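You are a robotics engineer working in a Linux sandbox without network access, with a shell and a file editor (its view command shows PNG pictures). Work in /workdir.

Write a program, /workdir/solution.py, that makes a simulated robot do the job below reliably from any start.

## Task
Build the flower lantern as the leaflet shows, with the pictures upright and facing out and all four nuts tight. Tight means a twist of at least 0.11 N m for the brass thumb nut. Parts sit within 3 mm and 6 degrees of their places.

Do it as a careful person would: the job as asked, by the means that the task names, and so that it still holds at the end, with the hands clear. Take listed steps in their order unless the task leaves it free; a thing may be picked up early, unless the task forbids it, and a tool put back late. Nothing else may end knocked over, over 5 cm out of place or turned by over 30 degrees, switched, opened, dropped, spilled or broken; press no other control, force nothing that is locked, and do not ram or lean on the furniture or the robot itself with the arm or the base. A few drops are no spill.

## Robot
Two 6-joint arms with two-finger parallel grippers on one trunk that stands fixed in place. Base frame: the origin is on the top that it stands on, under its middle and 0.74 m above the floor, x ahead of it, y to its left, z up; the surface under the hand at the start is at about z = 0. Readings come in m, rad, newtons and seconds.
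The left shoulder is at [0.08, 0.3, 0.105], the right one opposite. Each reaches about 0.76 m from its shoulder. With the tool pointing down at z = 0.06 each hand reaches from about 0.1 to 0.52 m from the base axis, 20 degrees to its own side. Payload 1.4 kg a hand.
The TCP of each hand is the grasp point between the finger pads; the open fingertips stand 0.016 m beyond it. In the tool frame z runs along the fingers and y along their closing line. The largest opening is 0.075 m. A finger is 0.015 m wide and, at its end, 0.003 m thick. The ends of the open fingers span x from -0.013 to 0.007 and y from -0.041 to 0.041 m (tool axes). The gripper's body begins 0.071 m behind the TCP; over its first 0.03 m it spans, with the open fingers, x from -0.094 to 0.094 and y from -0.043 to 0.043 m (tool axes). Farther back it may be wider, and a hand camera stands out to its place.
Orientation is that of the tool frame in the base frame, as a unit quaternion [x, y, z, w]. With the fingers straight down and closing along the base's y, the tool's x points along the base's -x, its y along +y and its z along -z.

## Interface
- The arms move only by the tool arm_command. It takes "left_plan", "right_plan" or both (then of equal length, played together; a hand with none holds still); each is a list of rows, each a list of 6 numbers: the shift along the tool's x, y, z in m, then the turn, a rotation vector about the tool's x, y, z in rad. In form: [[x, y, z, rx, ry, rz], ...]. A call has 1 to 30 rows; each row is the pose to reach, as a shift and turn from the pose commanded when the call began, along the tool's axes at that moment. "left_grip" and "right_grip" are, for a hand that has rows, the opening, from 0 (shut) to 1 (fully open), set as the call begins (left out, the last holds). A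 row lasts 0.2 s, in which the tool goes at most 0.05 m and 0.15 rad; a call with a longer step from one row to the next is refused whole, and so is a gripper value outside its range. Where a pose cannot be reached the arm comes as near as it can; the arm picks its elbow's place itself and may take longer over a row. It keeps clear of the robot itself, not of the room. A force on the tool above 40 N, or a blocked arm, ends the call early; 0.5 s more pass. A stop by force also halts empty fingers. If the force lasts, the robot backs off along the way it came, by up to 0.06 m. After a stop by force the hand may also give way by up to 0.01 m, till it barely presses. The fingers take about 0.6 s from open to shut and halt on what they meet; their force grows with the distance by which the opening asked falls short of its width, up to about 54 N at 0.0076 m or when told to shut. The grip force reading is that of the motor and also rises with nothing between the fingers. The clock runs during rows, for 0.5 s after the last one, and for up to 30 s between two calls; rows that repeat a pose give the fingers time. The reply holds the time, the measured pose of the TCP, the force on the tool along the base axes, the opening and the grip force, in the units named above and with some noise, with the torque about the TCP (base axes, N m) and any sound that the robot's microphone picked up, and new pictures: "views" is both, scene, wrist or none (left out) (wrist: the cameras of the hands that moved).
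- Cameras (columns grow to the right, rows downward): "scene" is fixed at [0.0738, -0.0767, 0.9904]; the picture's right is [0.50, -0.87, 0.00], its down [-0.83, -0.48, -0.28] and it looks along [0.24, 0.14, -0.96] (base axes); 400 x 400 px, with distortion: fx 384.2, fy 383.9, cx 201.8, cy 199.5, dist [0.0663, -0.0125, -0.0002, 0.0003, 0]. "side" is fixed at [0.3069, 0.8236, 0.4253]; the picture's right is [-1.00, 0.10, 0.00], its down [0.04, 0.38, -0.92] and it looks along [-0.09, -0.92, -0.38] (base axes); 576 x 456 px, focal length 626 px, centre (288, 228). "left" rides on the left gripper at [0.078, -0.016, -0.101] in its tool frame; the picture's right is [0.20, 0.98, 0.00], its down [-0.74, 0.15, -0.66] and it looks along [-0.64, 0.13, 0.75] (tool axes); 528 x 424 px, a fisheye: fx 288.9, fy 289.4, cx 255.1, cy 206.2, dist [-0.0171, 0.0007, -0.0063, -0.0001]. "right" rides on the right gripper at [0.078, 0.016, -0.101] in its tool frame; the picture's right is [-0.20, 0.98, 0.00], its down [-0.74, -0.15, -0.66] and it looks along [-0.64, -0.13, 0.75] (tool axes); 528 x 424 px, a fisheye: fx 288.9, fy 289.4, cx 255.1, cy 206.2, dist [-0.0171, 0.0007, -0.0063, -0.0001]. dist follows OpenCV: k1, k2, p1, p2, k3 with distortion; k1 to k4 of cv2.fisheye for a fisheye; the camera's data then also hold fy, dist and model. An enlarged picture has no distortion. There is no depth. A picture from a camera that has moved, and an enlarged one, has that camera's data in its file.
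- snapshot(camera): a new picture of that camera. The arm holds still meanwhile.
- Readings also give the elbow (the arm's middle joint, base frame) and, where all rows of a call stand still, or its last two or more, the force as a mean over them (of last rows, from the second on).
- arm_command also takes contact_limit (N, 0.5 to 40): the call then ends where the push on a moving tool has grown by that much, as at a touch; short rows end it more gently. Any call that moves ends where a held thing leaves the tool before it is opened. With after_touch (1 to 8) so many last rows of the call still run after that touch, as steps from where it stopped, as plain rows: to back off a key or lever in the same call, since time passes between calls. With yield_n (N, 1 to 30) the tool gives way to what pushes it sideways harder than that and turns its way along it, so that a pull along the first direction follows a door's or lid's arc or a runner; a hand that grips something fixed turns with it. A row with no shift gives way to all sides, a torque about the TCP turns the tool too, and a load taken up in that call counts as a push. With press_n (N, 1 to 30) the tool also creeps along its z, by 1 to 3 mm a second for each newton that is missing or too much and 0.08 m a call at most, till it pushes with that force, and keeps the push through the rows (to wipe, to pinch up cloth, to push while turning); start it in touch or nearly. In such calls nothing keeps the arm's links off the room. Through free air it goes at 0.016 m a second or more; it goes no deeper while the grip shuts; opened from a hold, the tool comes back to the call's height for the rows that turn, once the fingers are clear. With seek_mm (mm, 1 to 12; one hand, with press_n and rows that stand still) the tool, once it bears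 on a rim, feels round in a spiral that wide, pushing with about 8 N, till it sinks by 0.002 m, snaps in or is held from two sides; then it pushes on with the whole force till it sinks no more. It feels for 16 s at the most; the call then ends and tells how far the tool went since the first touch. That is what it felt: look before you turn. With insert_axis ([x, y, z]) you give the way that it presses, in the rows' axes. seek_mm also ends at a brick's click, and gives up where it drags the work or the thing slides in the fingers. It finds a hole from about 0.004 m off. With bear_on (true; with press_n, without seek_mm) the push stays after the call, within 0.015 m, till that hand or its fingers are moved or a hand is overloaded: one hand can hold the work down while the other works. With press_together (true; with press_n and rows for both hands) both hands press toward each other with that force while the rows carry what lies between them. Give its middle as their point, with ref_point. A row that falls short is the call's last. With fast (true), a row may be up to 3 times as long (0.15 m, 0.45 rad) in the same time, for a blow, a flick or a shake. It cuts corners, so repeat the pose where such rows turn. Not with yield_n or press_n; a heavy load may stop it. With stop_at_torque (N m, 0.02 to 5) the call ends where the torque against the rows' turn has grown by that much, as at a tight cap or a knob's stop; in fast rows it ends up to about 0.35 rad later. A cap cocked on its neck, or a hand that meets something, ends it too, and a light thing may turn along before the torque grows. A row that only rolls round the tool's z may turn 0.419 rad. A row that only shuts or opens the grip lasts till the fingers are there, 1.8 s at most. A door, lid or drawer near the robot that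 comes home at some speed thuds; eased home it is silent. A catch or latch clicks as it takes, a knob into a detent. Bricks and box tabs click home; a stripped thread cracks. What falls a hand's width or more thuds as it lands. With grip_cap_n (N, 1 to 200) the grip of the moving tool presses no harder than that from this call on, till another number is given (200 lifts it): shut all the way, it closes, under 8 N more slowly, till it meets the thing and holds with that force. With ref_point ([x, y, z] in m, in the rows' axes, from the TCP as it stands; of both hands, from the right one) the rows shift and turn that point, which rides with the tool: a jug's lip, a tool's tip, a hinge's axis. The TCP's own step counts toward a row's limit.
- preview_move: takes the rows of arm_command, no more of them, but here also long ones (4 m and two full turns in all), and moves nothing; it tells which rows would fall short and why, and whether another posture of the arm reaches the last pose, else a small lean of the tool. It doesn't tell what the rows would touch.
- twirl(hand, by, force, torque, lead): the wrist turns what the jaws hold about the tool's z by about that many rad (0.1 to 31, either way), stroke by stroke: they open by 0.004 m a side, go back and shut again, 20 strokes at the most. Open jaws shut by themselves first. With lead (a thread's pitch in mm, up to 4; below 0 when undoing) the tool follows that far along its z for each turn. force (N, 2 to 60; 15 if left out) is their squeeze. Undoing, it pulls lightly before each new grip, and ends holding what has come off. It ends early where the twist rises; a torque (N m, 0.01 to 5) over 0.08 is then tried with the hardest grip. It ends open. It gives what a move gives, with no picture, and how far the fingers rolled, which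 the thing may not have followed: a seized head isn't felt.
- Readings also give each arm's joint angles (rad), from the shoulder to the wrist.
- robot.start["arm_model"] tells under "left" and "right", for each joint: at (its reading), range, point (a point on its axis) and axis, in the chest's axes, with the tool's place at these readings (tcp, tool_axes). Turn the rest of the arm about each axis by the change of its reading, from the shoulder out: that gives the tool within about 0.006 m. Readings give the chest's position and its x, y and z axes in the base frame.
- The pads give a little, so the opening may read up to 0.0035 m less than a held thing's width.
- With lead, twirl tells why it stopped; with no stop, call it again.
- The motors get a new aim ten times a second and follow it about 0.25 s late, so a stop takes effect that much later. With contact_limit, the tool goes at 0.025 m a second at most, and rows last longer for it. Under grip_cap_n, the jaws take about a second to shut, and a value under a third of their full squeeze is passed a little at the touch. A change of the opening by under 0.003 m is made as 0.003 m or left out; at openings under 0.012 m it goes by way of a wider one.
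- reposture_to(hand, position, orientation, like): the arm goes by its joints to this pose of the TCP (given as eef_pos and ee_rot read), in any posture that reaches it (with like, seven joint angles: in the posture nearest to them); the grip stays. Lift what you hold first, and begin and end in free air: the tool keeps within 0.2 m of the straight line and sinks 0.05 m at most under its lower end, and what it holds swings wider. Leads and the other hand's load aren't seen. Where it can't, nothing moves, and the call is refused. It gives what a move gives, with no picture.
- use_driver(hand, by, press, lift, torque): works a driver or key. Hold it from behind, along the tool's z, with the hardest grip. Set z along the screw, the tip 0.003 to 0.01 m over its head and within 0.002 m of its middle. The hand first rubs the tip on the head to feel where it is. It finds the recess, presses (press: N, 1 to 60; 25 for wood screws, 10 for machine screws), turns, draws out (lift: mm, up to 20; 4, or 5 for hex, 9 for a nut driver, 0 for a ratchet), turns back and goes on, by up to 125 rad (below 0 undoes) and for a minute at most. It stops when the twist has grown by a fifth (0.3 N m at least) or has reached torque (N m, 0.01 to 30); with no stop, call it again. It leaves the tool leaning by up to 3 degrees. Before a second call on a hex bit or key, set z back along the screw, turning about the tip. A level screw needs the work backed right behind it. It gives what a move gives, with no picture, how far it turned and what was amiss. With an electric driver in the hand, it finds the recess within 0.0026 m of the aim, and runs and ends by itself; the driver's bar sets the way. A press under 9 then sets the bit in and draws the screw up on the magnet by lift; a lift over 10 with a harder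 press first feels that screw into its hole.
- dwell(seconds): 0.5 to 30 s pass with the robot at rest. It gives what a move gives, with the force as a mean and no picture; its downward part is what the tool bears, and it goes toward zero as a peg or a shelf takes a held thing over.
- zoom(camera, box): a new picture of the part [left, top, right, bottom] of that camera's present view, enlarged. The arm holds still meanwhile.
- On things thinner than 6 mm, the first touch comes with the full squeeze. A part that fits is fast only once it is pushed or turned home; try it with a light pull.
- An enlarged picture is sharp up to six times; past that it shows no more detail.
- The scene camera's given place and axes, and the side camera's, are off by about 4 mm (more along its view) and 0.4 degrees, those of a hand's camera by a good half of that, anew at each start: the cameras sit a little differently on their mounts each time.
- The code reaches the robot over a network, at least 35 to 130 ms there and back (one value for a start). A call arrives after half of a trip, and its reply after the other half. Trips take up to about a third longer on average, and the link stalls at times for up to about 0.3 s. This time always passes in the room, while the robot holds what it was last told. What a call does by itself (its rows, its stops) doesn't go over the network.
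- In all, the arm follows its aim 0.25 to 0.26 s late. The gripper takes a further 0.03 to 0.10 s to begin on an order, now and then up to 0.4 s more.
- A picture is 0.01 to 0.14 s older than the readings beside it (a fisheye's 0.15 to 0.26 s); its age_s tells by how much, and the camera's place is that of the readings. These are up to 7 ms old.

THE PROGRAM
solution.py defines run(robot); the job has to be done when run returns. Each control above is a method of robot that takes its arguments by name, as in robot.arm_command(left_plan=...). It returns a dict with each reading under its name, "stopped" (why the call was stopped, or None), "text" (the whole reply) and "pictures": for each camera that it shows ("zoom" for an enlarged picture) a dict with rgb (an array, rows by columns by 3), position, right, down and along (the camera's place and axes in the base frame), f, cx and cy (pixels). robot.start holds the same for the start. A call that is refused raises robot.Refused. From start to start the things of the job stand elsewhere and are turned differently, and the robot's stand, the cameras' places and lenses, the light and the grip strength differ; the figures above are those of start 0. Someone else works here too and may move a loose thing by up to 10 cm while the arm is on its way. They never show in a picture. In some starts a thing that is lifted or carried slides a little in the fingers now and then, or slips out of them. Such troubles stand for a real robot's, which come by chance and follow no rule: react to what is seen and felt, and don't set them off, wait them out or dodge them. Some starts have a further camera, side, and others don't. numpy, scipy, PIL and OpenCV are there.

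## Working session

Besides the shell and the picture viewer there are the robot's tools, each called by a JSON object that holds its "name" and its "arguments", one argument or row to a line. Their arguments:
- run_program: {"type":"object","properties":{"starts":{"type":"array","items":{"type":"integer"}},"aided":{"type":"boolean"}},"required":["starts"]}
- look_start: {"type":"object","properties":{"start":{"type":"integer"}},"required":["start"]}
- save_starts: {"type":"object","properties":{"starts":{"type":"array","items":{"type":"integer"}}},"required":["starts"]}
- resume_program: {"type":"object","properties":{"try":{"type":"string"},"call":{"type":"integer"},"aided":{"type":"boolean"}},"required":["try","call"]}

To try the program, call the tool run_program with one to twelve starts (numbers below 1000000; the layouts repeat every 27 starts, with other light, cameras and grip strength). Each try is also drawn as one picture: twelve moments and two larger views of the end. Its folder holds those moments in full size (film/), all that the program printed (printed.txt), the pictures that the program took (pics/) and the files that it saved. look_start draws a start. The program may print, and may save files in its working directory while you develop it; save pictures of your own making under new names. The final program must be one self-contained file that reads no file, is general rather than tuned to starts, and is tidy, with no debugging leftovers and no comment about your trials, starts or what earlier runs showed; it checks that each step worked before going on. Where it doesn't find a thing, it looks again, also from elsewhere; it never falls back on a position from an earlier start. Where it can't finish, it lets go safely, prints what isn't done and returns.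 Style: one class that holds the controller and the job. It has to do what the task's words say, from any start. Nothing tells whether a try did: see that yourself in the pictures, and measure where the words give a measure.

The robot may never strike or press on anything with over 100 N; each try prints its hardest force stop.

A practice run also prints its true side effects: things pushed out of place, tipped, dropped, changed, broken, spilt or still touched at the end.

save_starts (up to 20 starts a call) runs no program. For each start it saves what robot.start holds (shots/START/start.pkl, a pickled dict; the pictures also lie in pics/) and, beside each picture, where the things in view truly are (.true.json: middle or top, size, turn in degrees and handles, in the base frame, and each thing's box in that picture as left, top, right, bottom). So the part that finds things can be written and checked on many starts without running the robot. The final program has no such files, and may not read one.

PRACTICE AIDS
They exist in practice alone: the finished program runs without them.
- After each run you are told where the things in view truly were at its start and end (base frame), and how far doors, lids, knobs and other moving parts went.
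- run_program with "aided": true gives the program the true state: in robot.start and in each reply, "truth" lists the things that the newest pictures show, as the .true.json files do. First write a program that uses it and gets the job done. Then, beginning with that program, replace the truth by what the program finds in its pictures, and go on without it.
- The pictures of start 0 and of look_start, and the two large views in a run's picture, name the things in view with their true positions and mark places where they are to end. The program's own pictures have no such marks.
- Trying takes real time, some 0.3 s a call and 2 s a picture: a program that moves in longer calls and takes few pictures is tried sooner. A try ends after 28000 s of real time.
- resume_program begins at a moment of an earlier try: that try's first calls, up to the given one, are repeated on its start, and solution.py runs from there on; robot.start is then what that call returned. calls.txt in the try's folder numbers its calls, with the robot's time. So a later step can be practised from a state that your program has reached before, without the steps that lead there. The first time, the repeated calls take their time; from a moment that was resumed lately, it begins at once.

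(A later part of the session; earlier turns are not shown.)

```bash
cd /workdir/dev; cat p0_head.py
```

```text
"""Builds the flower lantern: candle, posts, panels, top frame, nuts, roof.

The arms' readings are degrees off, so each hand camera is located on the grid of the cutting mat, and an
error model of each arm is learnt from that as the job goes on. Parts are located by fitting their edges in
enlarged pictures. All poses are 4 x 4 matrices in the base frame; a part's origin is the middle of its foot.
"""
import collections
import contextlib
import functools
import itertools
import time
from types import SimpleNamespace as Record

import cv2
import numpy as np
from scipy import ndimage
from scipy.sparse.csgraph import dijkstra
from scipy.spatial import ConvexHull, KDTree
from scipy.spatial.transform import Rotation

MM, DEG = 1e-3, np.pi / 180
X, Y, Z = np.eye(3)
HANDS = {"left": 1.0, "right": -1.0}

# The arm: shoulder, link lengths, joint ranges, and the gripper's offset from its roll axis.
FOOT, SHOULDER = np.array([0.06, 0.3, 0.105]), 0.02
UPPER, FORE, BEND = 0.264, np.hypot(0.245, 0.06), np.arctan2(0.06, 0.245)
WRIST, TOOL = 0.074, np.array([0.044, 0.0, 0.1662])
Q_MIN = np.array([-2.583, -1.5359, 0.48, -1.5359, 0.0349, -2.0595])
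Q_MAX = np.array([3.019, 2.0595, 3.0543, 1.5359, 3.1067, 2.0595])
OVERTRAVEL = 2 * DEG
LEVERS = np.array([0.45, 0.45, 0.35, 0.25, 0.2, 0.13])
FULL_OPENING, FINGER_END, ROOM = 0.075, 0.016, 0.012
STEEP = 35  # degrees of lean beyond which the hand's camera hardly sees what is under the fingers
STICTION, BACKLASH = np.array([4.0, 3.5, 4.0, 5.0, 4.0, 4.0]) * 1e-3, 0.05 * DEG
STIFFNESS, DRAG_TORQUES = np.array([80.0, 80.0, 75.0, 12.0, 7.0, 5.0]), np.array([3.5, 3.0, 3.0, 1.8, 1.3, 0.7])

# The left hand's camera and motors in its tool frame, and how far they stay from the axes of the arm's first links.
HAND_BALLS = (((0.087, -0.018, -0.112, 1), 0.072), ((-0.025, 0, -0.12, 1), 0.137))

# An arm's error model, with the expected size of each term: the pose of its foot, each joint's offset, gain,
# backlash and passing play, the sag of the three pitch joints, and the pose of its camera on the mount.
FOOT_ERROR, OFFSET, GAIN, LASH, PLAY, SAG, MOUNT = [slice(a, b) for a, b in itertools.pairwise((0, 6, 12, 18, 24, 30, 33, 39))]
ERROR_SIZES = np.repeat([9 * MM, 0.8 * DEG, 1.8 * DEG, 0.007, 0.08 * DEG, 0.06 * DEG, 0.02, 2.5 * MM, 0.3 * DEG],
                        [3, 3, 6, 6, 6, 6, 3, 3, 3])
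PARKED = np.array([-1.2, -0.15, 1.35, 1.45, np.pi / 2, 0.0])
Q_USUAL = np.array([0.0, 0.1, 1.5, 1.2, 1.57, 0.0])

# The mat, and the lines of its grid that are printed half a millimetre off the pitch.
MAT_HALF, MAT_TOP, PITCH = np.array([0.14, 0.31]), 0.009, 0.02
LEAFLET_GAP, LEAFLET_LEAN, CLUTTER = 0.015, 30 * DEG, 0.08
ODD_LINES = ([-1, 6], [-14, -13, -1, 1, 3, 8, 13, 14])

# The kit.
BASE, PLATE, POCKET, POCKET_FLOOR, RECESS, RECESS_FLOOR = 0.13, 0.0219, 0.0192, 0.016, 0.0201, 0.0165
SPAN, ROD, THREAD, ROD_TOP = 0.09, 0.00235, 0.118, 0.135
POST, POST_H, GROOVE, CORE, BORE = 0.018, 0.102, 0.0044, 0.01, 0.003
PANEL, PANEL_T, PANEL_H, STAND_H = 0.079, 0.003, 0.095, 0.014
SLOT_PLAY, RACKS = 3 * DEG, {f"panel leaning by {lean} degrees in its stand": lean * DEG for lean in (-3, 3, -4.5, 4.5, -6, 6)}
FRAME, FRAME_T, WINDOW, HOLE = 0.1201, 0.0079, 0.056, 0.00315
NUT, NUT_H, NUT_FLAT, NUT_CH, NUT_BORE, COLLAR, COLLAR_H = 0.0091, 0.014, 0.00795, 0.013, 0.0028, 0.0055, 0.004
NUT_MIDDLE, NUT_START, THREAD_PITCH = 0.0084, 0.005, 0.0008
CANDLE, CANDLE_H, FLAME = 0.0191, 0.0412, np.outer(np.linspace(0.045, 0.055, 6), Z)
ROOF, LIP, LIP_H, EAVES, DOME, KNOB, KNOB_FOOT, ROOF_H = 0.066, 0.054, 0.007, 0.0098, 0.031, 0.009, 0.0287, 0.0407


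def turn(vector):
    return cv2.Rodrigues(np.array(vector, float))[0]


def pose(position=(0, 0, 0), rotation=None):
    matrix = np.eye(4)
    matrix[:3, 3] = position
    if rotation is not None:
        matrix[:3, :3] = turn(rotation) if np.ndim(rotation) == 1 else rotation
    return matrix


def spin(axis, angles):
    """Turns about the x, y or z axis (0, 1, 2), one for each angle."""
    i, j = (axis + 1) % 3, (axis + 2) % 3
    matrix = np.tile(np.eye(4), (*np.shape(angles), 1, 1))
    matrix[..., i, i] = matrix[..., j, j] = np.cos(angles)
    matrix[..., j, i], matrix[..., i, j] = np.sin(angles), -np.sin(angles)
    return matrix


def leaning(position, heading, lean):
    """The tool with its fingers down, leaning toward a heading; its camera is then behind it."""
    return pose(position) @ spin(2, heading) @ spin(1, np.pi - lean)


def inverse(a):
    return np.linalg.inv(a)


def place(a, points):
    return np.asarray(points, float) @ a[:3, :3].T + a[:3, 3]


def nudge(a, step):
    """Shifts a pose and turns it about its own origin, both along the base axes."""
    return pose(a[:3, 3] + step[:3], turn(step[3:]) @ a[:3, :3])


def gap(a, b):
    """The step that nudges pose a onto pose b."""
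    return np.r_[b[:3, 3] - a[:3, 3], Rotation.from_matrix(b[:3, :3] @ a[:3, :3].T).as_rotvec()]


def line(a, b, shift=0.01, angle=0.1):
    """The poses on the straight way from a to b, a left out, at most a shift and an angle apart."""
    step = gap(a, b)
    count = int(max(np.linalg.norm(step[:3]) / shift, np.linalg.norm(step[3:]) / angle)) + 1
    return np.array([nudge(a, step * (i + 1) / count) for i in range(count)])


def unit(v):
    return v / (np.linalg.norm(v, axis=-1, keepdims=True) + 1e-12)


def wrap(angle, period=2 * np.pi):
    return (angle + period / 2) % period - period / 2


def yaw_of(a):
    return np.arctan2(a[1, 0] - a[0, 1], a[0, 0] + a[1, 1])


def tilt_of(a):
    return np.arccos(np.clip(a[2, 2], -1, 1))


def level(a):
    return pose(a[:3, 3], Z * yaw_of(a))


def spread(shift, angle, axes=None):
    """The covariance of a pose from standard deviations along and about the given axes."""
    axes = np.kron(np.eye(2), np.eye(3) if axes is None else axes[:3, :3])
    return axes @ np.diag(np.r_[np.ones(3) * shift, np.ones(3) * angle] ** 2) @ axes.T


def flat(shift, angle):
    """The covariance of the pose of something that stands level at a known height."""
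    return spread([shift, shift, 0.15 * MM], [0.06 * DEG, 0.06 * DEG, angle])


def carried(cov, arm):
    """The covariance of a pose that rides, at the end of a lever arm, on a pose with the given covariance."""
    lever = np.eye(6)
    lever[:3, 3:] = np.cross(arm, np.eye(3))
    return lever @ cov @ lever.T


def square(side, at=(0, 0), other=None):
    return np.array([[1, 1], [-1, 1], [-1, -1], [1, -1]]) * [side / 2, (other or side) / 2] + at


def circle(radius, at=(0, 0), count=24):
    angles = np.arange(count) * 2 * np.pi / count
    return np.c_[np.cos(angles), np.sin(angles)] * radius + at


def prism(polygon, z0, z1):
    return np.array([[*corner, z] for corner in polygon for z in (z0, z1)])


def solid(corners):
    """The planes of the convex hull of some corners."""
    return np.unique(ConvexHull(corners).equations.round(6), axis=0)


def dots(corners, spacing=0.005):
    """Points all over the convex hull of some corners."""
    points = []
    for a, b, c in corners[ConvexHull(corners).simplices]:
        a, b, c = min((a, b, c), (b, c, a), (c, a, b), key=lambda t: np.linalg.norm(t[1] - t[2]))
        u, v = [np.linspace(0, 1, int(np.linalg.norm(d) / spacing * 2) + 2) for d in (b - a, c - b)]
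        points.append((a + u[:, None, None] * (b - a + v[:, None] * (c - b))).reshape(-1, 3))
    points = np.concatenate(points)
    points = points[np.argsort(-np.linalg.norm(points - corners.mean(0), axis=1))]
    return points[np.unique(np.round(points / spacing), axis=0, return_index=True)[1]]


def body(bodies, **more):
    """A rigid body made of convex solids, each given by its corners."""
    return Record(corners=np.concatenate(bodies), solids=[solid(corners) for corners in bodies],
                  dots=np.concatenate([dots(corners) for corners in bodies]), **more)


def edge(a, b, face_a, face_b, rounding=0.0, spacing=0.004):
    """Samples of an edge between two faces: point, tangent, both normals and the rounding radius."""
    a, b = np.array(a, float), np.array(b, float)
    count = int(np.linalg.norm(b - a) / spacing + 0.37) + 1
    return [np.r_[a + (b - a) * (i + 0.5) / count, unit(b - a), face_a, face_b, rounding] for i in range(count)]


def rim(polygon, z, face=Z, wall=True, rounding=0.0, spacing=0.004):
    """The edges between a level face and a wall; where one of them is left out, they show with the other."""
    rows = []
    for a, b in zip(polygon, np.roll(polygon, -1, axis=0)):
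        side = unit(np.cross([*(b - a), 0], Z))
        rows += edge([*a, z], [*b, z], side if face is None else face, side if wall else face, rounding, spacing)
    return rows


def block(polygon, z0, z1, rounding=0.0, spacing=0.004):
    """All edges of an upright prism."""
    rows = rim(polygon, z1, Z, True, rounding, spacing) + rim(polygon, z0, -Z, True, rounding, spacing)
    for a, b, c in zip(np.roll(polygon, 1, axis=0), polygon, np.roll(polygon, -1, axis=0)):
        sides = unit(np.cross([[*(b - a), 0], [*(c - b), 0]], Z))
        rows += edge([*b, z0], [*b, z1], *sides, rounding, spacing)
    return rows


def barrel(radius, z0, z1, at=(0, 0), spacing=0.004):
    """The two outlines of an upright cylinder: its axis, rounded by its radius."""
    return [row for side in (1, -1) for row in edge([*at, z0], [*at, z1], 0 * Z, side * Z, radius, spacing)]


def kit_shapes():
    """For each kind of part: its edge samples and the convex solids that it fills."""
    rods = square(SPAN)
    base = block(square(BASE), 0, PLATE, 0.4 * MM, 0.008) + rim(circle(RECESS), PLATE, wall=False, spacing=1)
    for at in rods:
        base += rim(square(POCKET, at), PLATE, wall=False, spacing=0.006)
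        base += barrel(ROD, THREAD + MM, ROD_TOP - 2 * MM, at, 0.002) + barrel(ROD, PLATE + 0.01, THREAD, at, 0.012)
        base += rim(circle(ROD - MM, at, 8), ROD_TOP, wall=False)

    post = rim(circle(BORE, count=12), POST_H, wall=False)
    far, near, core = POST / 2, GROOVE / 2, CORE / 2
    for quarter in range(4):
        r = turn(Z * quarter * np.pi / 2)
        u, v = r[:, 0], r[:, 1]
        post += edge(far * (u + v), far * (u + v) + POST_H * Z, u, v, 0.5 * MM, 0.006)
        for side in (v, -v):
            lip, corner = far * u + near * side, far * (u + side)
            post += edge(lip, lip + POST_H * Z, u, u, 0.0, 0.01)
            post += edge(lip, corner, u, -Z, 0.5 * MM, 0.002)
            post += edge(lip + POST_H * Z, corner + POST_H * Z, u, Z, 0.5 * MM, 0.002)
            post += edge(lip + POST_H * Z, core * u + near * side + POST_H * Z, Z, Z, 0.0, 0.003)
        post += edge(core * u - near * v + POST_H * Z, core * u + near * v + POST_H * Z, Z, Z, 0.0, 0.003)

    frame = block(square(FRAME), 0, FRAME_T, 0.4 * MM, 0.006) + rim(square(WINDOW), FRAME_T, wall=False, spacing=0.006)
    for at in rods:
        frame += rim(circle(HOLE, at, 12), FRAME_T, wall=False)
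    arm, width = (FRAME + WINDOW) / 4, (FRAME - WINDOW) / 2
    bars = [square(width, (s * arm, 0), FRAME) for s in (1, -1)] + [square(FRAME, (0, s * arm), width) for s in (1, -1)]

    nut = rim(circle(NUT_FLAT), NUT_H, wall=False) + rim(circle(NUT_BORE, count=16), NUT_H, wall=False)
    nut += rim(circle(NUT - 0.1 * MM), NUT_CH, None) + rim(circle(NUT), COLLAR_H, -Z)
    nut += barrel(NUT + 0.1 * MM, COLLAR_H, NUT_CH, spacing=0.0015)
    nut += rim(circle(NUT_BORE, count=16), 0, -Z, wall=False) + rim(circle(COLLAR), 0, -Z) + rim(circle(COLLAR), 3 * MM, None)
    nut += barrel(COLLAR, 0, 3 * MM, spacing=0.001)

    candle = rim(circle(CANDLE, count=32), CANDLE_H, rounding=1.5 * MM) + rim(circle(CANDLE, count=32), 0, -Z, rounding=MM)
    candle += barrel(CANDLE, 0.003, CANDLE_H - 0.003, spacing=0.003)

    roof = rim(square(ROOF), EAVES, rounding=0.4 * MM) + rim(square(ROOF), LIP_H, -Z, rounding=0.4 * MM)
    roof += rim(circle(KNOB), ROOF_H, rounding=1.8 * MM) + barrel(KNOB, KNOB_FOOT + MM, ROOF_H - 2 * MM, spacing=0.0015)
    roof += rim(circle(KNOB), KNOB_FOOT, -Z, rounding=0.3 * MM) + rim(circle(DOME, count=32), EAVES, wall=False, spacing=1)

    sheet = square(PANEL, other=PANEL_T)
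    panel = block(sheet, 0, PANEL_H, 0.2 * MM)
    for end, (z, face) in itertools.product((1, -1), ((0, -Z), (PANEL_H, Z))):
        panel += edge([end * PANEL / 2, -MM, z], [end * PANEL / 2, MM, z], end * X, face, 0.2 * MM, 0.14 * MM)
    parts = dict(
        base=(base, [prism(square(BASE), 0, PLATE)] + [prism(circle(ROD, at, 6), PLATE, ROD_TOP) for at in rods]),
        post=(post, [prism(square(POST), 0, POST_H)]),
        panel=(panel, [prism(sheet, 0, PANEL_H)]),
        frame=(frame, [prism(bar, 0, FRAME_T) for bar in bars]),
        nut=(nut, [prism(circle(NUT, count=12), COLLAR_H, NUT_H), prism(circle(COLLAR, count=8), 0, COLLAR_H)]),
        candle=(candle, [prism(circle(CANDLE, count=10), 0, CANDLE_H), prism(square(0.008), CANDLE_H, 0.061)]),
        roof=(roof, [np.r_[prism(square(ROOF), LIP_H, EAVES), prism(square(LIP), 0, MM), prism(square(0.02), 0.02, 0.023)],
                     prism(circle(KNOB, count=8), 0.023, ROOF_H)]))
    stand = square(0.09, other=0.022)
    parts["stand"] = (block(stand, 0, STAND_H), [prism(stand, 0, STAND_H)])
    for name, lean in RACKS.items():
        rows, play = np.array([row for row in panel if row[2] > STAND_H + MM]), np.sign(lean) * SLOT_PLAY
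        tilt = spin(0, play) @ pose(Z * STAND_H, X * (lean - play)) @ pose(-Z * STAND_H)
        rows[:, :12] = np.c_[place(tilt, rows[:, :3]), rows[:, 3:12] @ np.kron(np.eye(3), tilt[:3, :3].T)]
        parts[name] = (parts["stand"][0] + list(rows), parts["stand"][1] + [place(tilt, prism(sheet, 0, PANEL_H))])
    parts["peg"] = (barrel(0.002, 0, 0.01), [prism(circle(0.003, count=4), 0, 0.012)])
    rails = [square(0.008, (s * SPAN / 2, 0), 0.14) for s in (1, -1)]
    parts["rails"] = (rim(rails[0], 0.009) + rim(rails[1], 0.009), [prism(rail, 0, 0.0085) for rail in rails])
    return {kind: body(bodies, edges=np.array(rows)) for kind, (rows, bodies) in parts.items()}


@functools.lru_cache(maxsize=None)
def gripper_shape(side, opening_mm):
    """The hand in its tool frame: the fingers' ends, their roots, rail, motors, camera and strut."""
    def slab(x0, x1, y0, y1, z):
        return [[x, y, z] for x in (x0, x1) for y in (y0, y1)]

    half, eye = opening_mm / 2, -18 * side
    ends = [slab(-5.5, 7, s * half, s * (half + 2.5), 16) + slab(-33, 7, s * half, s * (half + 6.5), -12) for s in (1, -1)]
    roots = [end[4:] + slab(-96, 8, s * (half + 1), s * (half + 24), -50) + slab(-96, 8, s * half, s * (half + 25), -69)
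             for s, end in zip((1, -1), ends)]
    rest = [slab(-97, 8, -38, 38, -58) + slab(-97, 8, -43, 43, -72) + slab(-97, 8, -43, 43, -86),
            np.r_[prism(circle(31, (-44, 0), 8), -140, -86), slab(-93, -70, -25, 25, -108)],
            prism(circle(88, (-44, 0), 8), -230, -136),
            slab(70, 104, eye - 15, eye + 15, -112) + slab(86, 90, eye - 15, eye + 15, -129) + slab(84, 94, eye - 15, eye + 15, -95),
            slab(-14, -13, -6, 6, -117) + slab(-14, -13, -6, 6, -127)
            + slab(75, 76, eye - 5, eye + 5, -108) + slab(75, 76, eye - 5, eye + 5, -118)]
    bodies = [np.array(corners) * MM for corners in ends + roots + rest]
    return Record(corners=np.concatenate(bodies), solids=[solid(corners) for corners in bodies])


SHAPES = kit_shapes()
MAT_SPOTS = np.array([[x, y, 0] for x in np.arange(-0.13, 0.135, 0.02) for y in np.arange(-0.29, 0.295, 0.02)])
TABLE_SPOTS = np.array([[x, y, 0] for x in np.arange(-0.35, 0.155, 0.02) for y in np.arange(-0.47, 0.475, 0.02)])
MAT_EDGES = np.array(rim(square(2 * MAT_HALF[0], other=2 * MAT_HALF[1]), 0, None, spacing=0.008))
SIDE_SPOTS = np.array([[x, side * y, z] for x in np.arange(-0.35, 0.155, 0.02) for y in np.arange(0.375, 0.66, 0.02)
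                       for side in (1, -1) for z in (0.02, 0.05, CLUTTER)])
POLE = dots(np.r_[prism(circle(0.05, (-0.005, 0), 8), 0, 0.05), prism(circle(0.03, (-0.08, 0), 8), 0.35, 0.4)], 0.015)
PARKED_ARM = dots(np.r_[prism(circle(0.06, (0.065, 0.31), 8), 0, 0.1), prism(circle(0.06, (0.055, 0.28), 8), 0.32, 0.43)], 0.02)


# The parts that can be stood up again: the height of their middle, and how far from it along their axis they are
# taken, how high the fingertips stay, and by how much they are then turned; a squat part falls the last degrees.
TIPPING = dict(candle=Record(middle=CANDLE_H / 2, along=0.0, tips=0.01, angle=79 * DEG),
               post=Record(middle=POST_H / 2, along=0.025, tips=0.002, angle=90 * DEG),
               nut=Record(middle=NUT_MIDDLE, along=0.0, tips=0.002, angle=79 * DEG))


def resting(kind, tilt):
    """A part's pose when it is tilted about its y axis and rests on the level z = 0, its middle over the origin."""
    at = spin(1, tilt) @ pose(-Z * TIPPING[kind].middle)
    return pose(-Z * place(at, SHAPES[kind].corners)[:, 2].min()) @ at


def grasp(spot, heading, lean, lowest):
    """The tool's pose that pinches over a spot, with the lowest corner of its fingertips at a given height."""
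    tool = leaning([*spot, 0], heading, lean) @ pose([0.001, 0, -0.011])
    return pose(Z * (lowest - place(tool, [[0.007, 0, FINGER_END], [-0.0055, 0, FINGER_END]])[:, 2].min())) @ tool


def centred(in_hand, planned):
    """A thing's pose in the tool frame once the fingers have centred it and squared it up."""
    pivot = pose(Z * 0.005)
    between_pads = gap(np.eye(4), inverse(pivot) @ in_hand @ planned @ pivot) * [1, 0, 1, 0, 1, 0]
    return pivot @ nudge(np.eye(4), between_pads) @ inverse(planned @ pivot)


def handling(width, force, symmetry, rise, gates, play, spots, headings, leans, best_lean, tips,
             rest=0.0, room=ROOM, aside=0.0, spare=0.0):
    """How a kind of part is held and put in place.

    symmetry: how many turns leave it looking the same; rise: how far the fingers must rise to be clear of it;
    gates: the heights over its seat at which it enters something; play: how far off it may be there;
    rest: how high over its seat it comes to rest by itself; room: how much wider the fingers open to take it;
    aside, spare: how far beside and above its way in it waits, clear of what it would hit if it had slid in the fingers.
    """
    options = list(itertools.product(spots, headings, leans, tips))
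    return Record(width=width, force=force, turns=spin(2, np.arange(symmetry) * 2 * np.pi / symmetry),
                  rise=rise, gates=gates, play=play, drop=gates[0] + 0.012, rest=rest, gape=width + room, aside=aside, spare=spare,
                  grasps=np.array([grasp(spot, heading * DEG, lean * DEG, tip) for spot, heading, lean, tip in options]),
                  costs=np.array([abs(lean - best_lean) / 20 + (lean > STEEP) + 0.3 * (spots.index(spot) > 0) + 0.3 * tips.index(tip)
                                  for spot, _, lean, tip in options]))


COUNTS = dict(base=1, candle=1, post=4, panel=4, frame=1, nut=4, roof=1)
MIDDLE, BAR = [(0, 0)], (FRAME + WINDOW) / 4
HANDLING = dict(
    candle=handling(2 * CANDLE, 20, 24, 0.05, [PLATE - RECESS_FLOOR], MM, MIDDLE, [0], range(-20, 50, 5), 15, [0.022, 0.03]),
    post=handling(POST, 30, 4, 0.052, [ROD_TOP - POCKET_FLOOR, PLATE - POCKET_FLOOR], MM,
                  MIDDLE, [0], range(5, 60, 5), 15, [0.06, 0.072], spare=0.014),
    panel=handling(PANEL_T, 40, 1, 0.04, [POCKET_FLOOR + POST_H - PLATE], 0.6 * MM,
                   MIDDLE + [(0.012, 0), (-0.012, 0)], [0, 180], range(-45, 60, 5), 15, [0.072, 0.06],
                   room=0.027, aside=0.0125, spare=0.014),
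    frame=handling((FRAME - WINDOW) / 2, 50, 4, 0.03, [ROD_TOP - POCKET_FLOOR - POST_H], MM,
                   [(0, BAR)], [0, 180], range(0, 45, 5), 5, [-0.004, 0.001]),
    nut=handling(2 * NUT, 25, 24, 0.03, [ROD_TOP - POCKET_FLOOR - POST_H - FRAME_T], 0.6 * MM,
                 MIDDLE, [0], range(-20, 50, 5), 10, [0.003], NUT_START),
    roof=handling(2 * KNOB, 40, 4, 0.03, [LIP_H], MM, MIDDLE, range(0, 90, 15), range(-20, 45, 5), 10, [0.027]))


# A panel's four poses that fill the same space, and the frames of the edges that it can stand on, its foot first.
FLIPS = np.array([pose(Z * PANEL_H / 2, axis * np.pi) @ pose(-Z * PANEL_H / 2) for axis in (0 * X, X, Y, Z)])
FOOTINGS = [Record(frame=pose(Z * PANEL_H / 2, Y * quarters * np.pi / 2) @ pose(-Z * height / 2), width=width, height=height)
            for quarters, width, height in ((0, PANEL, PANEL_H), (1, PANEL_H, PANEL), (-1, PANEL_H, PANEL), (2, PANEL, PANEL_H))]

# The tool's poses with the fingertips at points of a panel's edges; how wide the fingers are open to slide along it.
EDGE_SPOTS = np.array([footing.frame @ leaning([share * footing.width, 0, footing.height], heading * DEG, 0)
                       for footing, heading, share in itertools.product(FOOTINGS, (0, 180), (0, 0.2, -0.2, 0.37, -0.37))])
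TOP_GRASPS = np.array([grasp((0, 0), 0, lean * DEG, PANEL_H - 0.023) for lean in range(-30, 55, 10)])
CAGE_GAPE, SLIDE_GAPE, SCOOP_FORCE = 0.012, 0.03, 12


def sign(layers, period, rest=np.eye(4), least=0.15):
    """What gives a thing away in one of its resting poses: its materials at some heights, and the turn that repeats it."""
    return Record(layers=layers, period=period, rest=rest, least=least)


# Colours as logarithms of their ratios to the mat's green: red over green, green over blue, and weighted brightness.
TINTS = dict(mat=(0, 0, 0), table=(0.38, -0.19, 0.07), slate=(0.39, -0.2, -0.07), cream=(0.43, 0.0, 0.07),
             beech=(0.58, 0.19, -0.01), walnut=(0.71, 0.07, -0.02), brass=(0.55, 0.6, -0.03),
             red=(1.15, -0.3, 0), blue=(0.45, -0.6, 0))
SIGNS = dict(
    base=[sign({0.02: "walnut"}, 90, least=0.03)],
    post=[sign(dict.fromkeys((0.025, 0.055, 0.085), "beech"), 1), sign({0.01: "beech"}, 180, resting("post", np.pi / 2), 0.25)],
    panel=[sign(dict.fromkeys((0.03, 0.06, 0.09), "cream"), 180)],
    frame=[sign({0.013: "walnut"}, 90, pose(Z * 0.009)), sign({0.005: "walnut"}, 90)],
    candle=[sign({0.012: "cream", 0.032: "cream"}, 1)],
    roof=[sign({0.008: "slate", 0.036: "brass"}, 90)],
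    nut=[sign({0.008: "brass"}, 1)])
RAILS = sign({0.005: "beech"}, 180, least=0.002)

# The shares of a thing's edges that have to be met for it to be still there, to be located, to be beyond doubt,
# and to be so without its colour.
GLIMPSED, SEEN, SURE, PLAIN = 0.33, 0.45, 0.6, 0.75

# An arm is known after so many views of the grid.
ANCHORS = 7

# The lantern is moved for a part that would cost more to fit, and for nuts that are far from both arms' feet.
AWKWARD, EASY_REACH = dict(panel=2.9, nut=4.3), 0.32

# So many steps may be spent on getting one more part in place.
ATTEMPTS = 12

# A nut is tight from 0.11 N m. The twist felt at the wrist also holds the friction of wrist and thread.
# Where something slips before it is surely enough, it has to be firm over so many steps of five degrees.
TWIST_SEATED, TWIST_FIRM, TWIST_ENOUGH, FIRM_STEPS = 0.075, 0.15, 0.235, 8
PRESSES = (9, 9, 11, 7, 13, 9)
STROKE_STEPS = np.array([0.075, 0.075, 0.1, 0.14, 0.14, 0.39])


class Trouble(Exception):
    """A step that did not work out, and the thing, if any, that has to be searched for."""

    def __init__(self, what, lost=None):
        super().__init__(what)
        self.lost = lost


class LanternBuilder:
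    """The controller of both arms, and the job."""

    def __init__(self, robot):
        self.robot, self.rng = robot, np.random.default_rng(0)
        self.failures = (Trouble, robot.Refused, ValueError)  # a fit or a search may have nothing to go on
        self.things = [Record(kind=kind, shape=SHAPES[kind], pose=np.eye(4), state="lost",
                              home=None, seat=None, tight=False, firm_steps=0)
                       for kind, count in COUNTS.items() for _ in range(count)]
        self.mat, self.base = None, self.things[0]
        self.views, self.unseen, self.ceiling = [], None, np.zeros((0, 3))
        self.working, self.stopped, self.steered = None, False, False
        self.arms = {}
        for name, side in HANDS.items():
            lens = self.make_view(name, robot.start["pictures"][name])
            self.arms[name] = Record(name=name, side=side, lens=lens, q=None, lash=np.zeros(6), bias=np.zeros(6),
                                     error=np.zeros(len(ERROR_SIZES)), cov=np.diag(ERROR_SIZES ** 2),
                                     goal=PARKED, shunned=[], anchors=0, looks=0, green=None,
                                     held=None, in_hand=None, in_eye=None, width=FULL_OPENING)
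        self.take_readings(robot.start)
        for arm in self.arms.values():
            arm.command, arm.mount = arm.read, inverse(arm.read) @ arm.lens.read
```

```bash
cd /workdir/dev; cat x15.py; echo -------; cat x9.py; echo ------; wc -l xh.py; cat off.py; cat mk.sh fin.sh
```

```text
DROP = Record(armed=False, count=0, plan={})
before_method('slide', lambda B, p: log('== SLIDE', p.arm.name, (p.tools[1] - p.tools[0])[:2, 3] * 1e3, _pt(B, p.thing)))
def _ins(B, arm, seat):
    if arm.held.kind == 'panel':
        DROP.count += 1; DROP.armed = DROP.plan.get(DROP.count, False)
before_method('insert', _ins)
def _send(old=LanternBuilder.send):
    def new(B, arm, reads, width=None, **o):
        if DROP.armed is not False and len(reads) > 3:
            k, DROP.armed = max(int(DROP.armed * len(reads)), 1), False
            old(B, arm, reads[:k], width, **o); log('== DROP at', B.tool(arm)[:3, 3] * 1e3)
            old(B, arm, reads[k - 1:k], .012); old(B, arm, reads[k:k + 1], 0)
            return old(B, arm, reads[k:], None, **o)
        return old(B, arm, reads, width, **o)
    LanternBuilder.send = new
_send()
def run(robot):
    global VERBOSE
    VERBOSE = 2
    n = int(_os.getcwd().split('start')[-1]); rng = np.random.default_rng(n)
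    DROP.plan = {int(rng.integers(1, 4)): rng.uniform(0.05, .65)}
    und = LanternBuilder.undone; LanternBuilder.undone = lambda B: [k for k in und(B) if k in ('candle', 'post', 'panel')]
    job(begin(robot))
-------
def run(robot):
    global VERBOSE
    VERBOSE = 2
    job(begin(robot))
------
74 xh.py
"offline helpers"
import sys,pickle,glob,numpy as np,cv2,types,time
from mont import mont
np.set_printoptions(precision=2,suppress=True,linewidth=200)
def build(*files):
    m=types.ModuleType('sol'); exec(compile(''.join(open('/workdir/dev/'+f).read() for f in files),'sol','exec'),m.__dict__); return m
def logpics(run):
    for e in pickle.load(open(glob.glob(f'/workdir/runs/{run}/log.pkl')[0],'rb')):
        if 'pic' in e: yield e,dict(e['pic'],rgb=cv2.imdecode(e['pic']['rgb'],1))
def draw(B,view,items,up=1):
    im=np.clip(view.rgb*1.3,0,255).astype(np.uint8)[...,::-1].copy()
    if up!=1: im=cv2.resize(im,None,fx=up,fy=up,interpolation=cv2.INTER_CUBIC)
    for edges,at,bl in items:
        l=B.outline(view,edges,at,bl)
        if not l.shows.any(): continue
        o,c=B.match(view,l,2.)
        for p,n,ok in zip((l.pixels[l.shows]+.5)*up-.5,l.normals[l.shows],(c>.4)&(abs(o)<1.3)):
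            t=n[::-1]*[1,-1]*1.5
            cv2.line(im,tuple(((p-t)*16).astype(int)),tuple(((p+t)*16).astype(int)),(255,255,0) if ok else (0,0,255),1,cv2.LINE_AA,4)
    return im[::-1,::-1].copy() if view.camera in ('left','right') else im
import json,os
PARTS=sorted(f for f in os.listdir('/workdir/dev') if f[0]=='p' and f[1].isdigit() and f[2]=='_')
S=build(*PARTS,'truth.py'); globals().update({k:v for k,v in vars(S).items() if k[0]!='_'})
def truth_of(s): return [t for f in glob.glob(f'/workdir/shots/{s}/pics/*.true.json') for t in json.load(open(f))['things']]
def fake(s):
    d=pickle.load(open(f'/workdir/shots/{s}/start.pkl','rb')); B=S.LanternBuilder(types.SimpleNamespace(start=d,Refused=KeyError))
    B.things=things_from_truth(B,truth_of(s)); B.mat=mat_from(B.things); B.base=next(t for t in B.things if t.kind=='base'); return B
LAYOUTS=[s for s in range(27) if s!=15]
def state(path):
    B=S.LanternBuilder.__new__(S.LanternBuilder); vars(B).update(pickle.load(open('/workdir/runs/'+path+'.pkl','rb')))
    for t in B.things: t.shape=S.SHAPES.get(t.kind,t.shape)
    return B
def picview(run,n,camera='left'):
    calls=[int(l.split()[0]) for l in open(f'/workdir/runs/{run}/calls.txt') if l.split()[-1]=='zoom']
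    fs=sorted(glob.glob(f'/workdir/runs/{run}/pics/*_zoom.png'),key=lambda f:int(f.split('/')[-1].split('_')[0])); f=fs[calls.index(n)+len(fs)-len(calls)]
    j=json.load(open(f[:-4]+'.json')); j['rgb']=cv2.imread(f)[...,::-1]
    return S.LanternBuilder.make_view(camera,j)
#!/bin/bash
cd /workdir/dev; cat p[0-9]_*.py truth.py dbg.py $@ > ../solution.py
python3 -m py_compile ../solution.py
#!/bin/bash
cd /workdir/dev; cat p[0-9]_*.py > ../solution.py; python3 -m py_compile ../solution.py; wc -l ../solution.py; md5sum ../solution.py
```

```bash
cd /workdir/dev; cat ed.py; cat xh.py | head -80; cat dbg.py | head -70
```

```text
def sub(f, a, b, n=1):
    s = open('/workdir/dev/' + f).read(); assert s.count(a) >= 1, (f, a); open('/workdir/dev/' + f, 'w').write(s.replace(a, b, n))
def method(f, name, text):
    "replaces a method of the class"
    import re
    s = open('/workdir/dev/' + f).read(); m = re.search(r'^(    @staticmethod\n)?    def ' + name + r'\(.*?(?=^    def |^    @|^    # ---|^\S|\Z)', s, re.S | re.M)
    tail = '\n' if m.end() < len(s) and text else ''
    open('/workdir/dev/' + f, 'w').write(s[:m.start()] + (text.strip('\n') + '\n' if text else '') + tail + s[m.end():])
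def before_method(name, before):
    old = getattr(LanternBuilder, name)
    def new(self, *a, **k):
        before(self, *a, **k); return old(self, *a, **k)
    setattr(LanternBuilder, name, new)
def _lean(G): return round(np.arctan2(-G[2, 0], -G[2, 2]) / DEG)
for _n in ('install', 'steer', 'set_aside'):
    before_method(_n, lambda B, p, _n=_n: log('==', _n.upper(), p.thing.kind, p.arm.name, *(('at', p.start[:3, 3] * 1e3, 'lean', _lean(p.grasp)) if hasattr(p, 'start') else ('held',)), 'cost', round(p.cost, 1), *((f'turn {wrap(yaw_of(p.bases[-1]) - yaw_of(B.base.pose)) / DEG:.0f}', (p.bases[-1] - B.base.pose)[:2, 3] * 1e3) if _n == 'steer' else ())))
wrap_method('take', lambda B, r, p: log('TOOK', p.thing.kind, 'opening', p.arm.opening, mmdeg(gap(inverse(p.grasp), p.arm.in_hand))))
wrap_method('enter', lambda B, r, arm, *a: log('   lag', round(r * 1e3, 1), 'F', arm.force))
wrap_method('sight', lambda B, g, arm, seat: log('   REL', arm.held.kind, mmdeg(gap(g, B.held_pose(arm))), 'F', arm.force))
wrap_method('tighten', lambda B, r, *a: log('   TWIST', round(r.max(), 3), r * 100))
wrap_method('install', lambda B, r, p: log('   SEATED', p.thing.kind, mmdeg(gap(p.thing.seat, p.thing.on_base))))
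wrap_method('steer', lambda B, r, p: log('   STEERED', mmdeg(gap(p.bases[-1], B.base.pose))))
def _refit(B, r, arm, thing, *a):
    if thing.kind == 'nut' and thing.state == 'placed': log('   nut', r, mmdeg(gap(thing.seat, thing.on_base))[:22])
wrap_method('refit', _refit)
def vs_truth(thing, at):
    h = dict(base=.135, post=POST_H, panel=PANEL_H, frame=.008, nut=NUT_H, candle=.061, roof=ROOF_H)[thing.kind]
    c = place(at, Z * h / 2); ts = [t for t in getattr(SPY, 'truth', []) if t['name'].endswith(thing.kind)]
    if not ts: return ''
    t = min(ts, key=lambda t: np.linalg.norm(t['centre'] - c)); return f"T{np.round((c - t['centre']) * 1e3, 1)} tilt {tilt_of(at) / DEG:.1f}/{t['tilt']}"
wrap_method('refit_held', lambda B, r, arm, views: log('   HELD', mmdeg(gap(B.plan_now, arm.in_hand)), vs_truth(arm.held, B.held_pose(arm))))
def _took(B, r, p): B.plan_now = p.arm.in_hand; log('   GRIPPED', vs_truth(p.thing, B.held_pose(p.arm)))
wrap_method('take', _took)
wrap_method('settle', lambda B, r, *a, **k: r or log('   not settled'))
def true(B, *names, low=.0):
    seen = {}
    for cam in ('scene', 'side'):
        if cam in CAMS or cam == 'scene':
            try: seen.update({(t['name'], tuple(t['centre'])): t for t in B.robot.snapshot(camera=cam).get('truth', [])})
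            except Exception: pass
    for t in seen.values():
        if any(t['name'].endswith(n) for n in names) and t['centre'][2] > low: log('      TRUE', t['name'], t['centre'], t['yaw'], t['tilt'])
CAMS = ('side',)
KINDS = ('candle', 'post', 'panel', 'frame', 'nut', 'roof')
def _ms(B, t):
    import sys; t = sys.exc_info()[1]
    log('TROUBLE', t, ' '.join(f'{f.name}:{f.lineno}' for f in _tb.extract_tb(t.__traceback__)[1:] if f.name != 'new'))
before_method('make_safe', _ms)
def _desc(t): return f"{t.kind}{np.round(t.pose[:3, 3] * 1e3).astype(int)}t{tilt_of(t.pose) / DEG:.0f} {vs_truth(t, t.pose @ (spin(0, -3 * DEG) if t.kind == 'panel' else np.eye(4)))}"
wrap_method('adopt', lambda B, r, t: log('FOUND', _desc(t)))
wrap_method('explore', lambda B, r: log('explored', B.working.name, len(B.views)))
wrap_method('survey', lambda B, r: (log('SURVEYED lost:', [t.kind for t in B.lost()]), save_state(B)))
wrap_method('advance', lambda B, r, k: save_state(B))
wrap_method('make_safe', lambda B, r, k: save_state(B))
wrap_method('relocate', lambda B, r, t, views, *a: t.state == 'loose' and log('RELOCATED', r, _desc(t)))
def job(B, first=None):
    try:
        if first: B.find_mat = first
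        B.run(); log('END', B.undone()); print(round(SPY.time), 's')
    except Exception as e:
        log('CRASH', repr(e), ' '.join(f'{f.name}:{f.lineno}' for f in _tb.extract_tb(e.__traceback__)[1:] if f.name != 'new')); save_state(B); print('CRASH', repr(e), SPY.time)
    finally: flush()

def _swing(old=LanternBuilder.swing):
    def new(B, arm, tools, width):
        t = SPY.time; r = old(B, arm, tools, width)
        log('   swing', 'shut' if width < .02 else 'open', len(tools), f'{SPY.time - t:.1f}s twist {r:.3f} open {arm.opening * 1e3:.1f}', 'dq', (B.joints(arm, arm.command) - arm.q) * 1e3, 'off', (B.tool(arm) - tools[-1])[:3, 3] * 1e3, 'q', arm.q)
        return r
    LanternBuilder.swing = new
_swing()
def _pt(B, p):
    ts = [t for t in getattr(SPY, 'truth', []) if t['name'].endswith('panel')]; at = B.held_pose(B.working) if p.state == 'held' else p.pose; c = place(at, Z * PANEL_H / 2)
    t = min(ts, key=lambda t: np.linalg.norm(t['centre'] - c)) if ts else None
    return f"{p.state} {np.round(c * 1e3)} up {np.round(at[:3, 2], 2)} n {np.round(at[:3, 1], 2)} " + (f"T{np.round((c - t['centre']) * 1e3, 1)} tilt {tilt_of(at) / DEG:.1f}/{t['tilt']}" if t else '')
wrap_method('detect_fallen', lambda B, r, p: log('FALLEN?', _pt(B, p)))
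before_method('scoop', lambda B, p: log('== SCOOP', p.arm.name, f'cost {p.cost:.1f} gape {p.gape * 1e3:.0f} slant {np.linalg.norm(gap(p.scoop, p.grasp)[3:]) / DEG:.0f}', place(p.grasp, Z * .016) * 1e3, _pt(B, p.thing)))
def _pinched(B, r, arm, p, held): B.plan_now = arm.in_hand; log('PINCHED', arm.opening, place(inverse(arm.in_hand), Z * .016) * 1e3, mmdeg(gap(inverse(held), arm.in_hand)), _pt(B, p))
wrap_method('pinch', _pinched)
wrap_method('plan_regrip', lambda B, r, arm: log('== REGRIP', r and (round(r.cost, 1), place(r.end, Z * .0475) * 1e3, place(r.grasp, Z * .016) * 1e3)))
def _dump(B, p):
    _pickle.dump({k: ([Record(**{**vars(w), 'fields': {}, 'rgb': w.rgb.astype(np.float16), 'items': {}}) for w in v] if k == 'views' else v) for k, v in vars(B).items() if k not in ('robot', 'failures', 'find_mat')}, open(f'views{SPY.n}.pkl', 'wb'))
before_method('detect_fallen', _dump)

# ---- development only: logging
import time as _time, pickle as _pickle, os as _os, traceback as _tb
np.set_printoptions(precision=2, suppress=True, linewidth=200, sign=' ')
class Spy:
    def __init__(s, r): s.r = r; s.start = r.start; s.Refused = r.Refused; s.n = 0; s.last = r.start; s.t0 = _time.time(); s.time = 0; s.alltruth = []; s.truth = []
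    def __getattr__(s, name):
        def f(**k):
            s.n += 1; t0 = _time.time(); rep = getattr(s.r, name)(**k); TIMES[name] = TIMES.get(name, 0) + _time.time() - t0
            s.truth = rep.get('truth', []) or getattr(s, 'truth', [])
            if name != 'zoom':
                s.last = rep if 'time_s' in rep else s.last; s.time = rep.get('time_s', s.time)
                if rep.get('stopped'): log('STOPPED', name, rep['stopped'])
                for l in rep['text'].split('\n'):
                    if not l.startswith(('left_', 'right_', 'chest', 'time_s', 'taken')) and 'joints allow' not in l and l.strip(): log('   TEXT', l[:260])
            return rep
        return f
SPY = None; TIMES = {}; LOG = open('log.txt', 'w')
def log(*a): print(f'[{SPY.n} {SPY.time:.0f}s {_time.time() - SPY.t0:.0f}r]', *a, file=LOG, flush=True)
def mmdeg(g): return f'{g[:3] * 1e3}mm {g[3:] / DEG}deg'
def draw(B, view, items):
    im = np.clip(view.rgb * 1.2, 0, 255).astype(np.uint8)[..., ::-1].copy()
    for edges, at, bl in items:
        l = B.outline(view, edges, at, bl)
        if not l.shows.any(): continue
        o, c = B.match(view, l, 2.)
        for p, n, ok in zip(l.pixels[l.shows], l.normals[l.shows], (c > .4) & (abs(o) < 1.3)):
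            t = n[::-1] * [1, -1] * 1.5
            cv2.line(im, tuple(((p - t) * 16).astype(int)), tuple(((p + t) * 16).astype(int)), (255, 255, 0) if ok else (0, 0, 255), 1, cv2.LINE_AA, 4)
    return im[::-1, ::-1].copy() if view.camera in HANDS else im
def wrap_method(name, after):
    if not hasattr(LanternBuilder, name): return
    old = getattr(LanternBuilder, name)
    def new(self, *a, **k):
        r = old(self, *a, **k); after(self, r, *a, **k); return r
    setattr(LanternBuilder, name, new)
VERBOSE = 1; SAVE = True
def _fit(B, r, thing, views, at, prior, edges=None, **k):
    if VERBOSE > 1 and (thing.state != 'lost' or r.share > .4): log('   fit', thing.kind, thing.state, mmdeg(gap(at, r.pose)), 'share', round(r.share, 2), r.count)
    if SAVE and thing.state != 'lost':
        for v in views:
            if hasattr(v, 'n'):
                v.items[id(thing)] = (thing.shape.edges if edges is None else edges, r.pose, B.blockers(thing) + v.hand); PENDING[v.n] = (B, v)
PENDING = {}
def flush():
    _os.makedirs('dbg', exist_ok=True)
    for n, (B, v) in PENDING.items(): cv2.imwrite(f'dbg/{n:04d}.jpg', draw(B, v, v.items.values()))
    PENDING.clear()
def _zoom(B, v, *a, **k):
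    flush()
    if v: v.n = SPY.n; v.items = {}
wrap_method('fit', _fit); wrap_method('zoom', _zoom)
def _grid(B, r, view, prior):
    if VERBOSE > 1: log('   grid', view.camera, *((mmdeg(gap(view.pose, r.pose)), round(r.share, 2), 'sd', np.sqrt(np.diag(inverse(r.information + np.eye(6))))[:3] * 1e3) if r else ('none',)))
wrap_method('fit_grid', _grid)
def _anch(old=LanternBuilder.anchor):
    def new(B, arm, view, fit, prior):
        n, eye = arm.anchors, view.pose; old(B, arm, view, fit, prior)
        if view.pose is not eye: log('anchor by edges', arm.name, arm.anchors > n, (B.eye(arm) - eye)[:3, 3] * 1e3)
    LanternBuilder.anchor = new
_anch()
def _cal(B, r, arm):
    sd = np.sqrt(np.diag(arm.cov)); log('calibrated', arm.name, 'foot', mmdeg(arm.error[FOOT_ERROR]), 'off', arm.error[OFFSET] / DEG, 'mount', mmdeg(arm.error[MOUNT]), 'sd', sd[MOUNT][:3] * 1e3, 'lash', arm.error[LASH] / DEG)
wrap_method('calibrate', _cal)
def _settle(B, r, arm, *a, **k):
    if VERBOSE > 2: log('   settled', 'bias', arm.bias * 1e3, 'F', arm.force)
wrap_method('settle', _settle)
def begin(robot):
    global SPY
    SPY = Spy(robot); return LanternBuilder(SPY)
```

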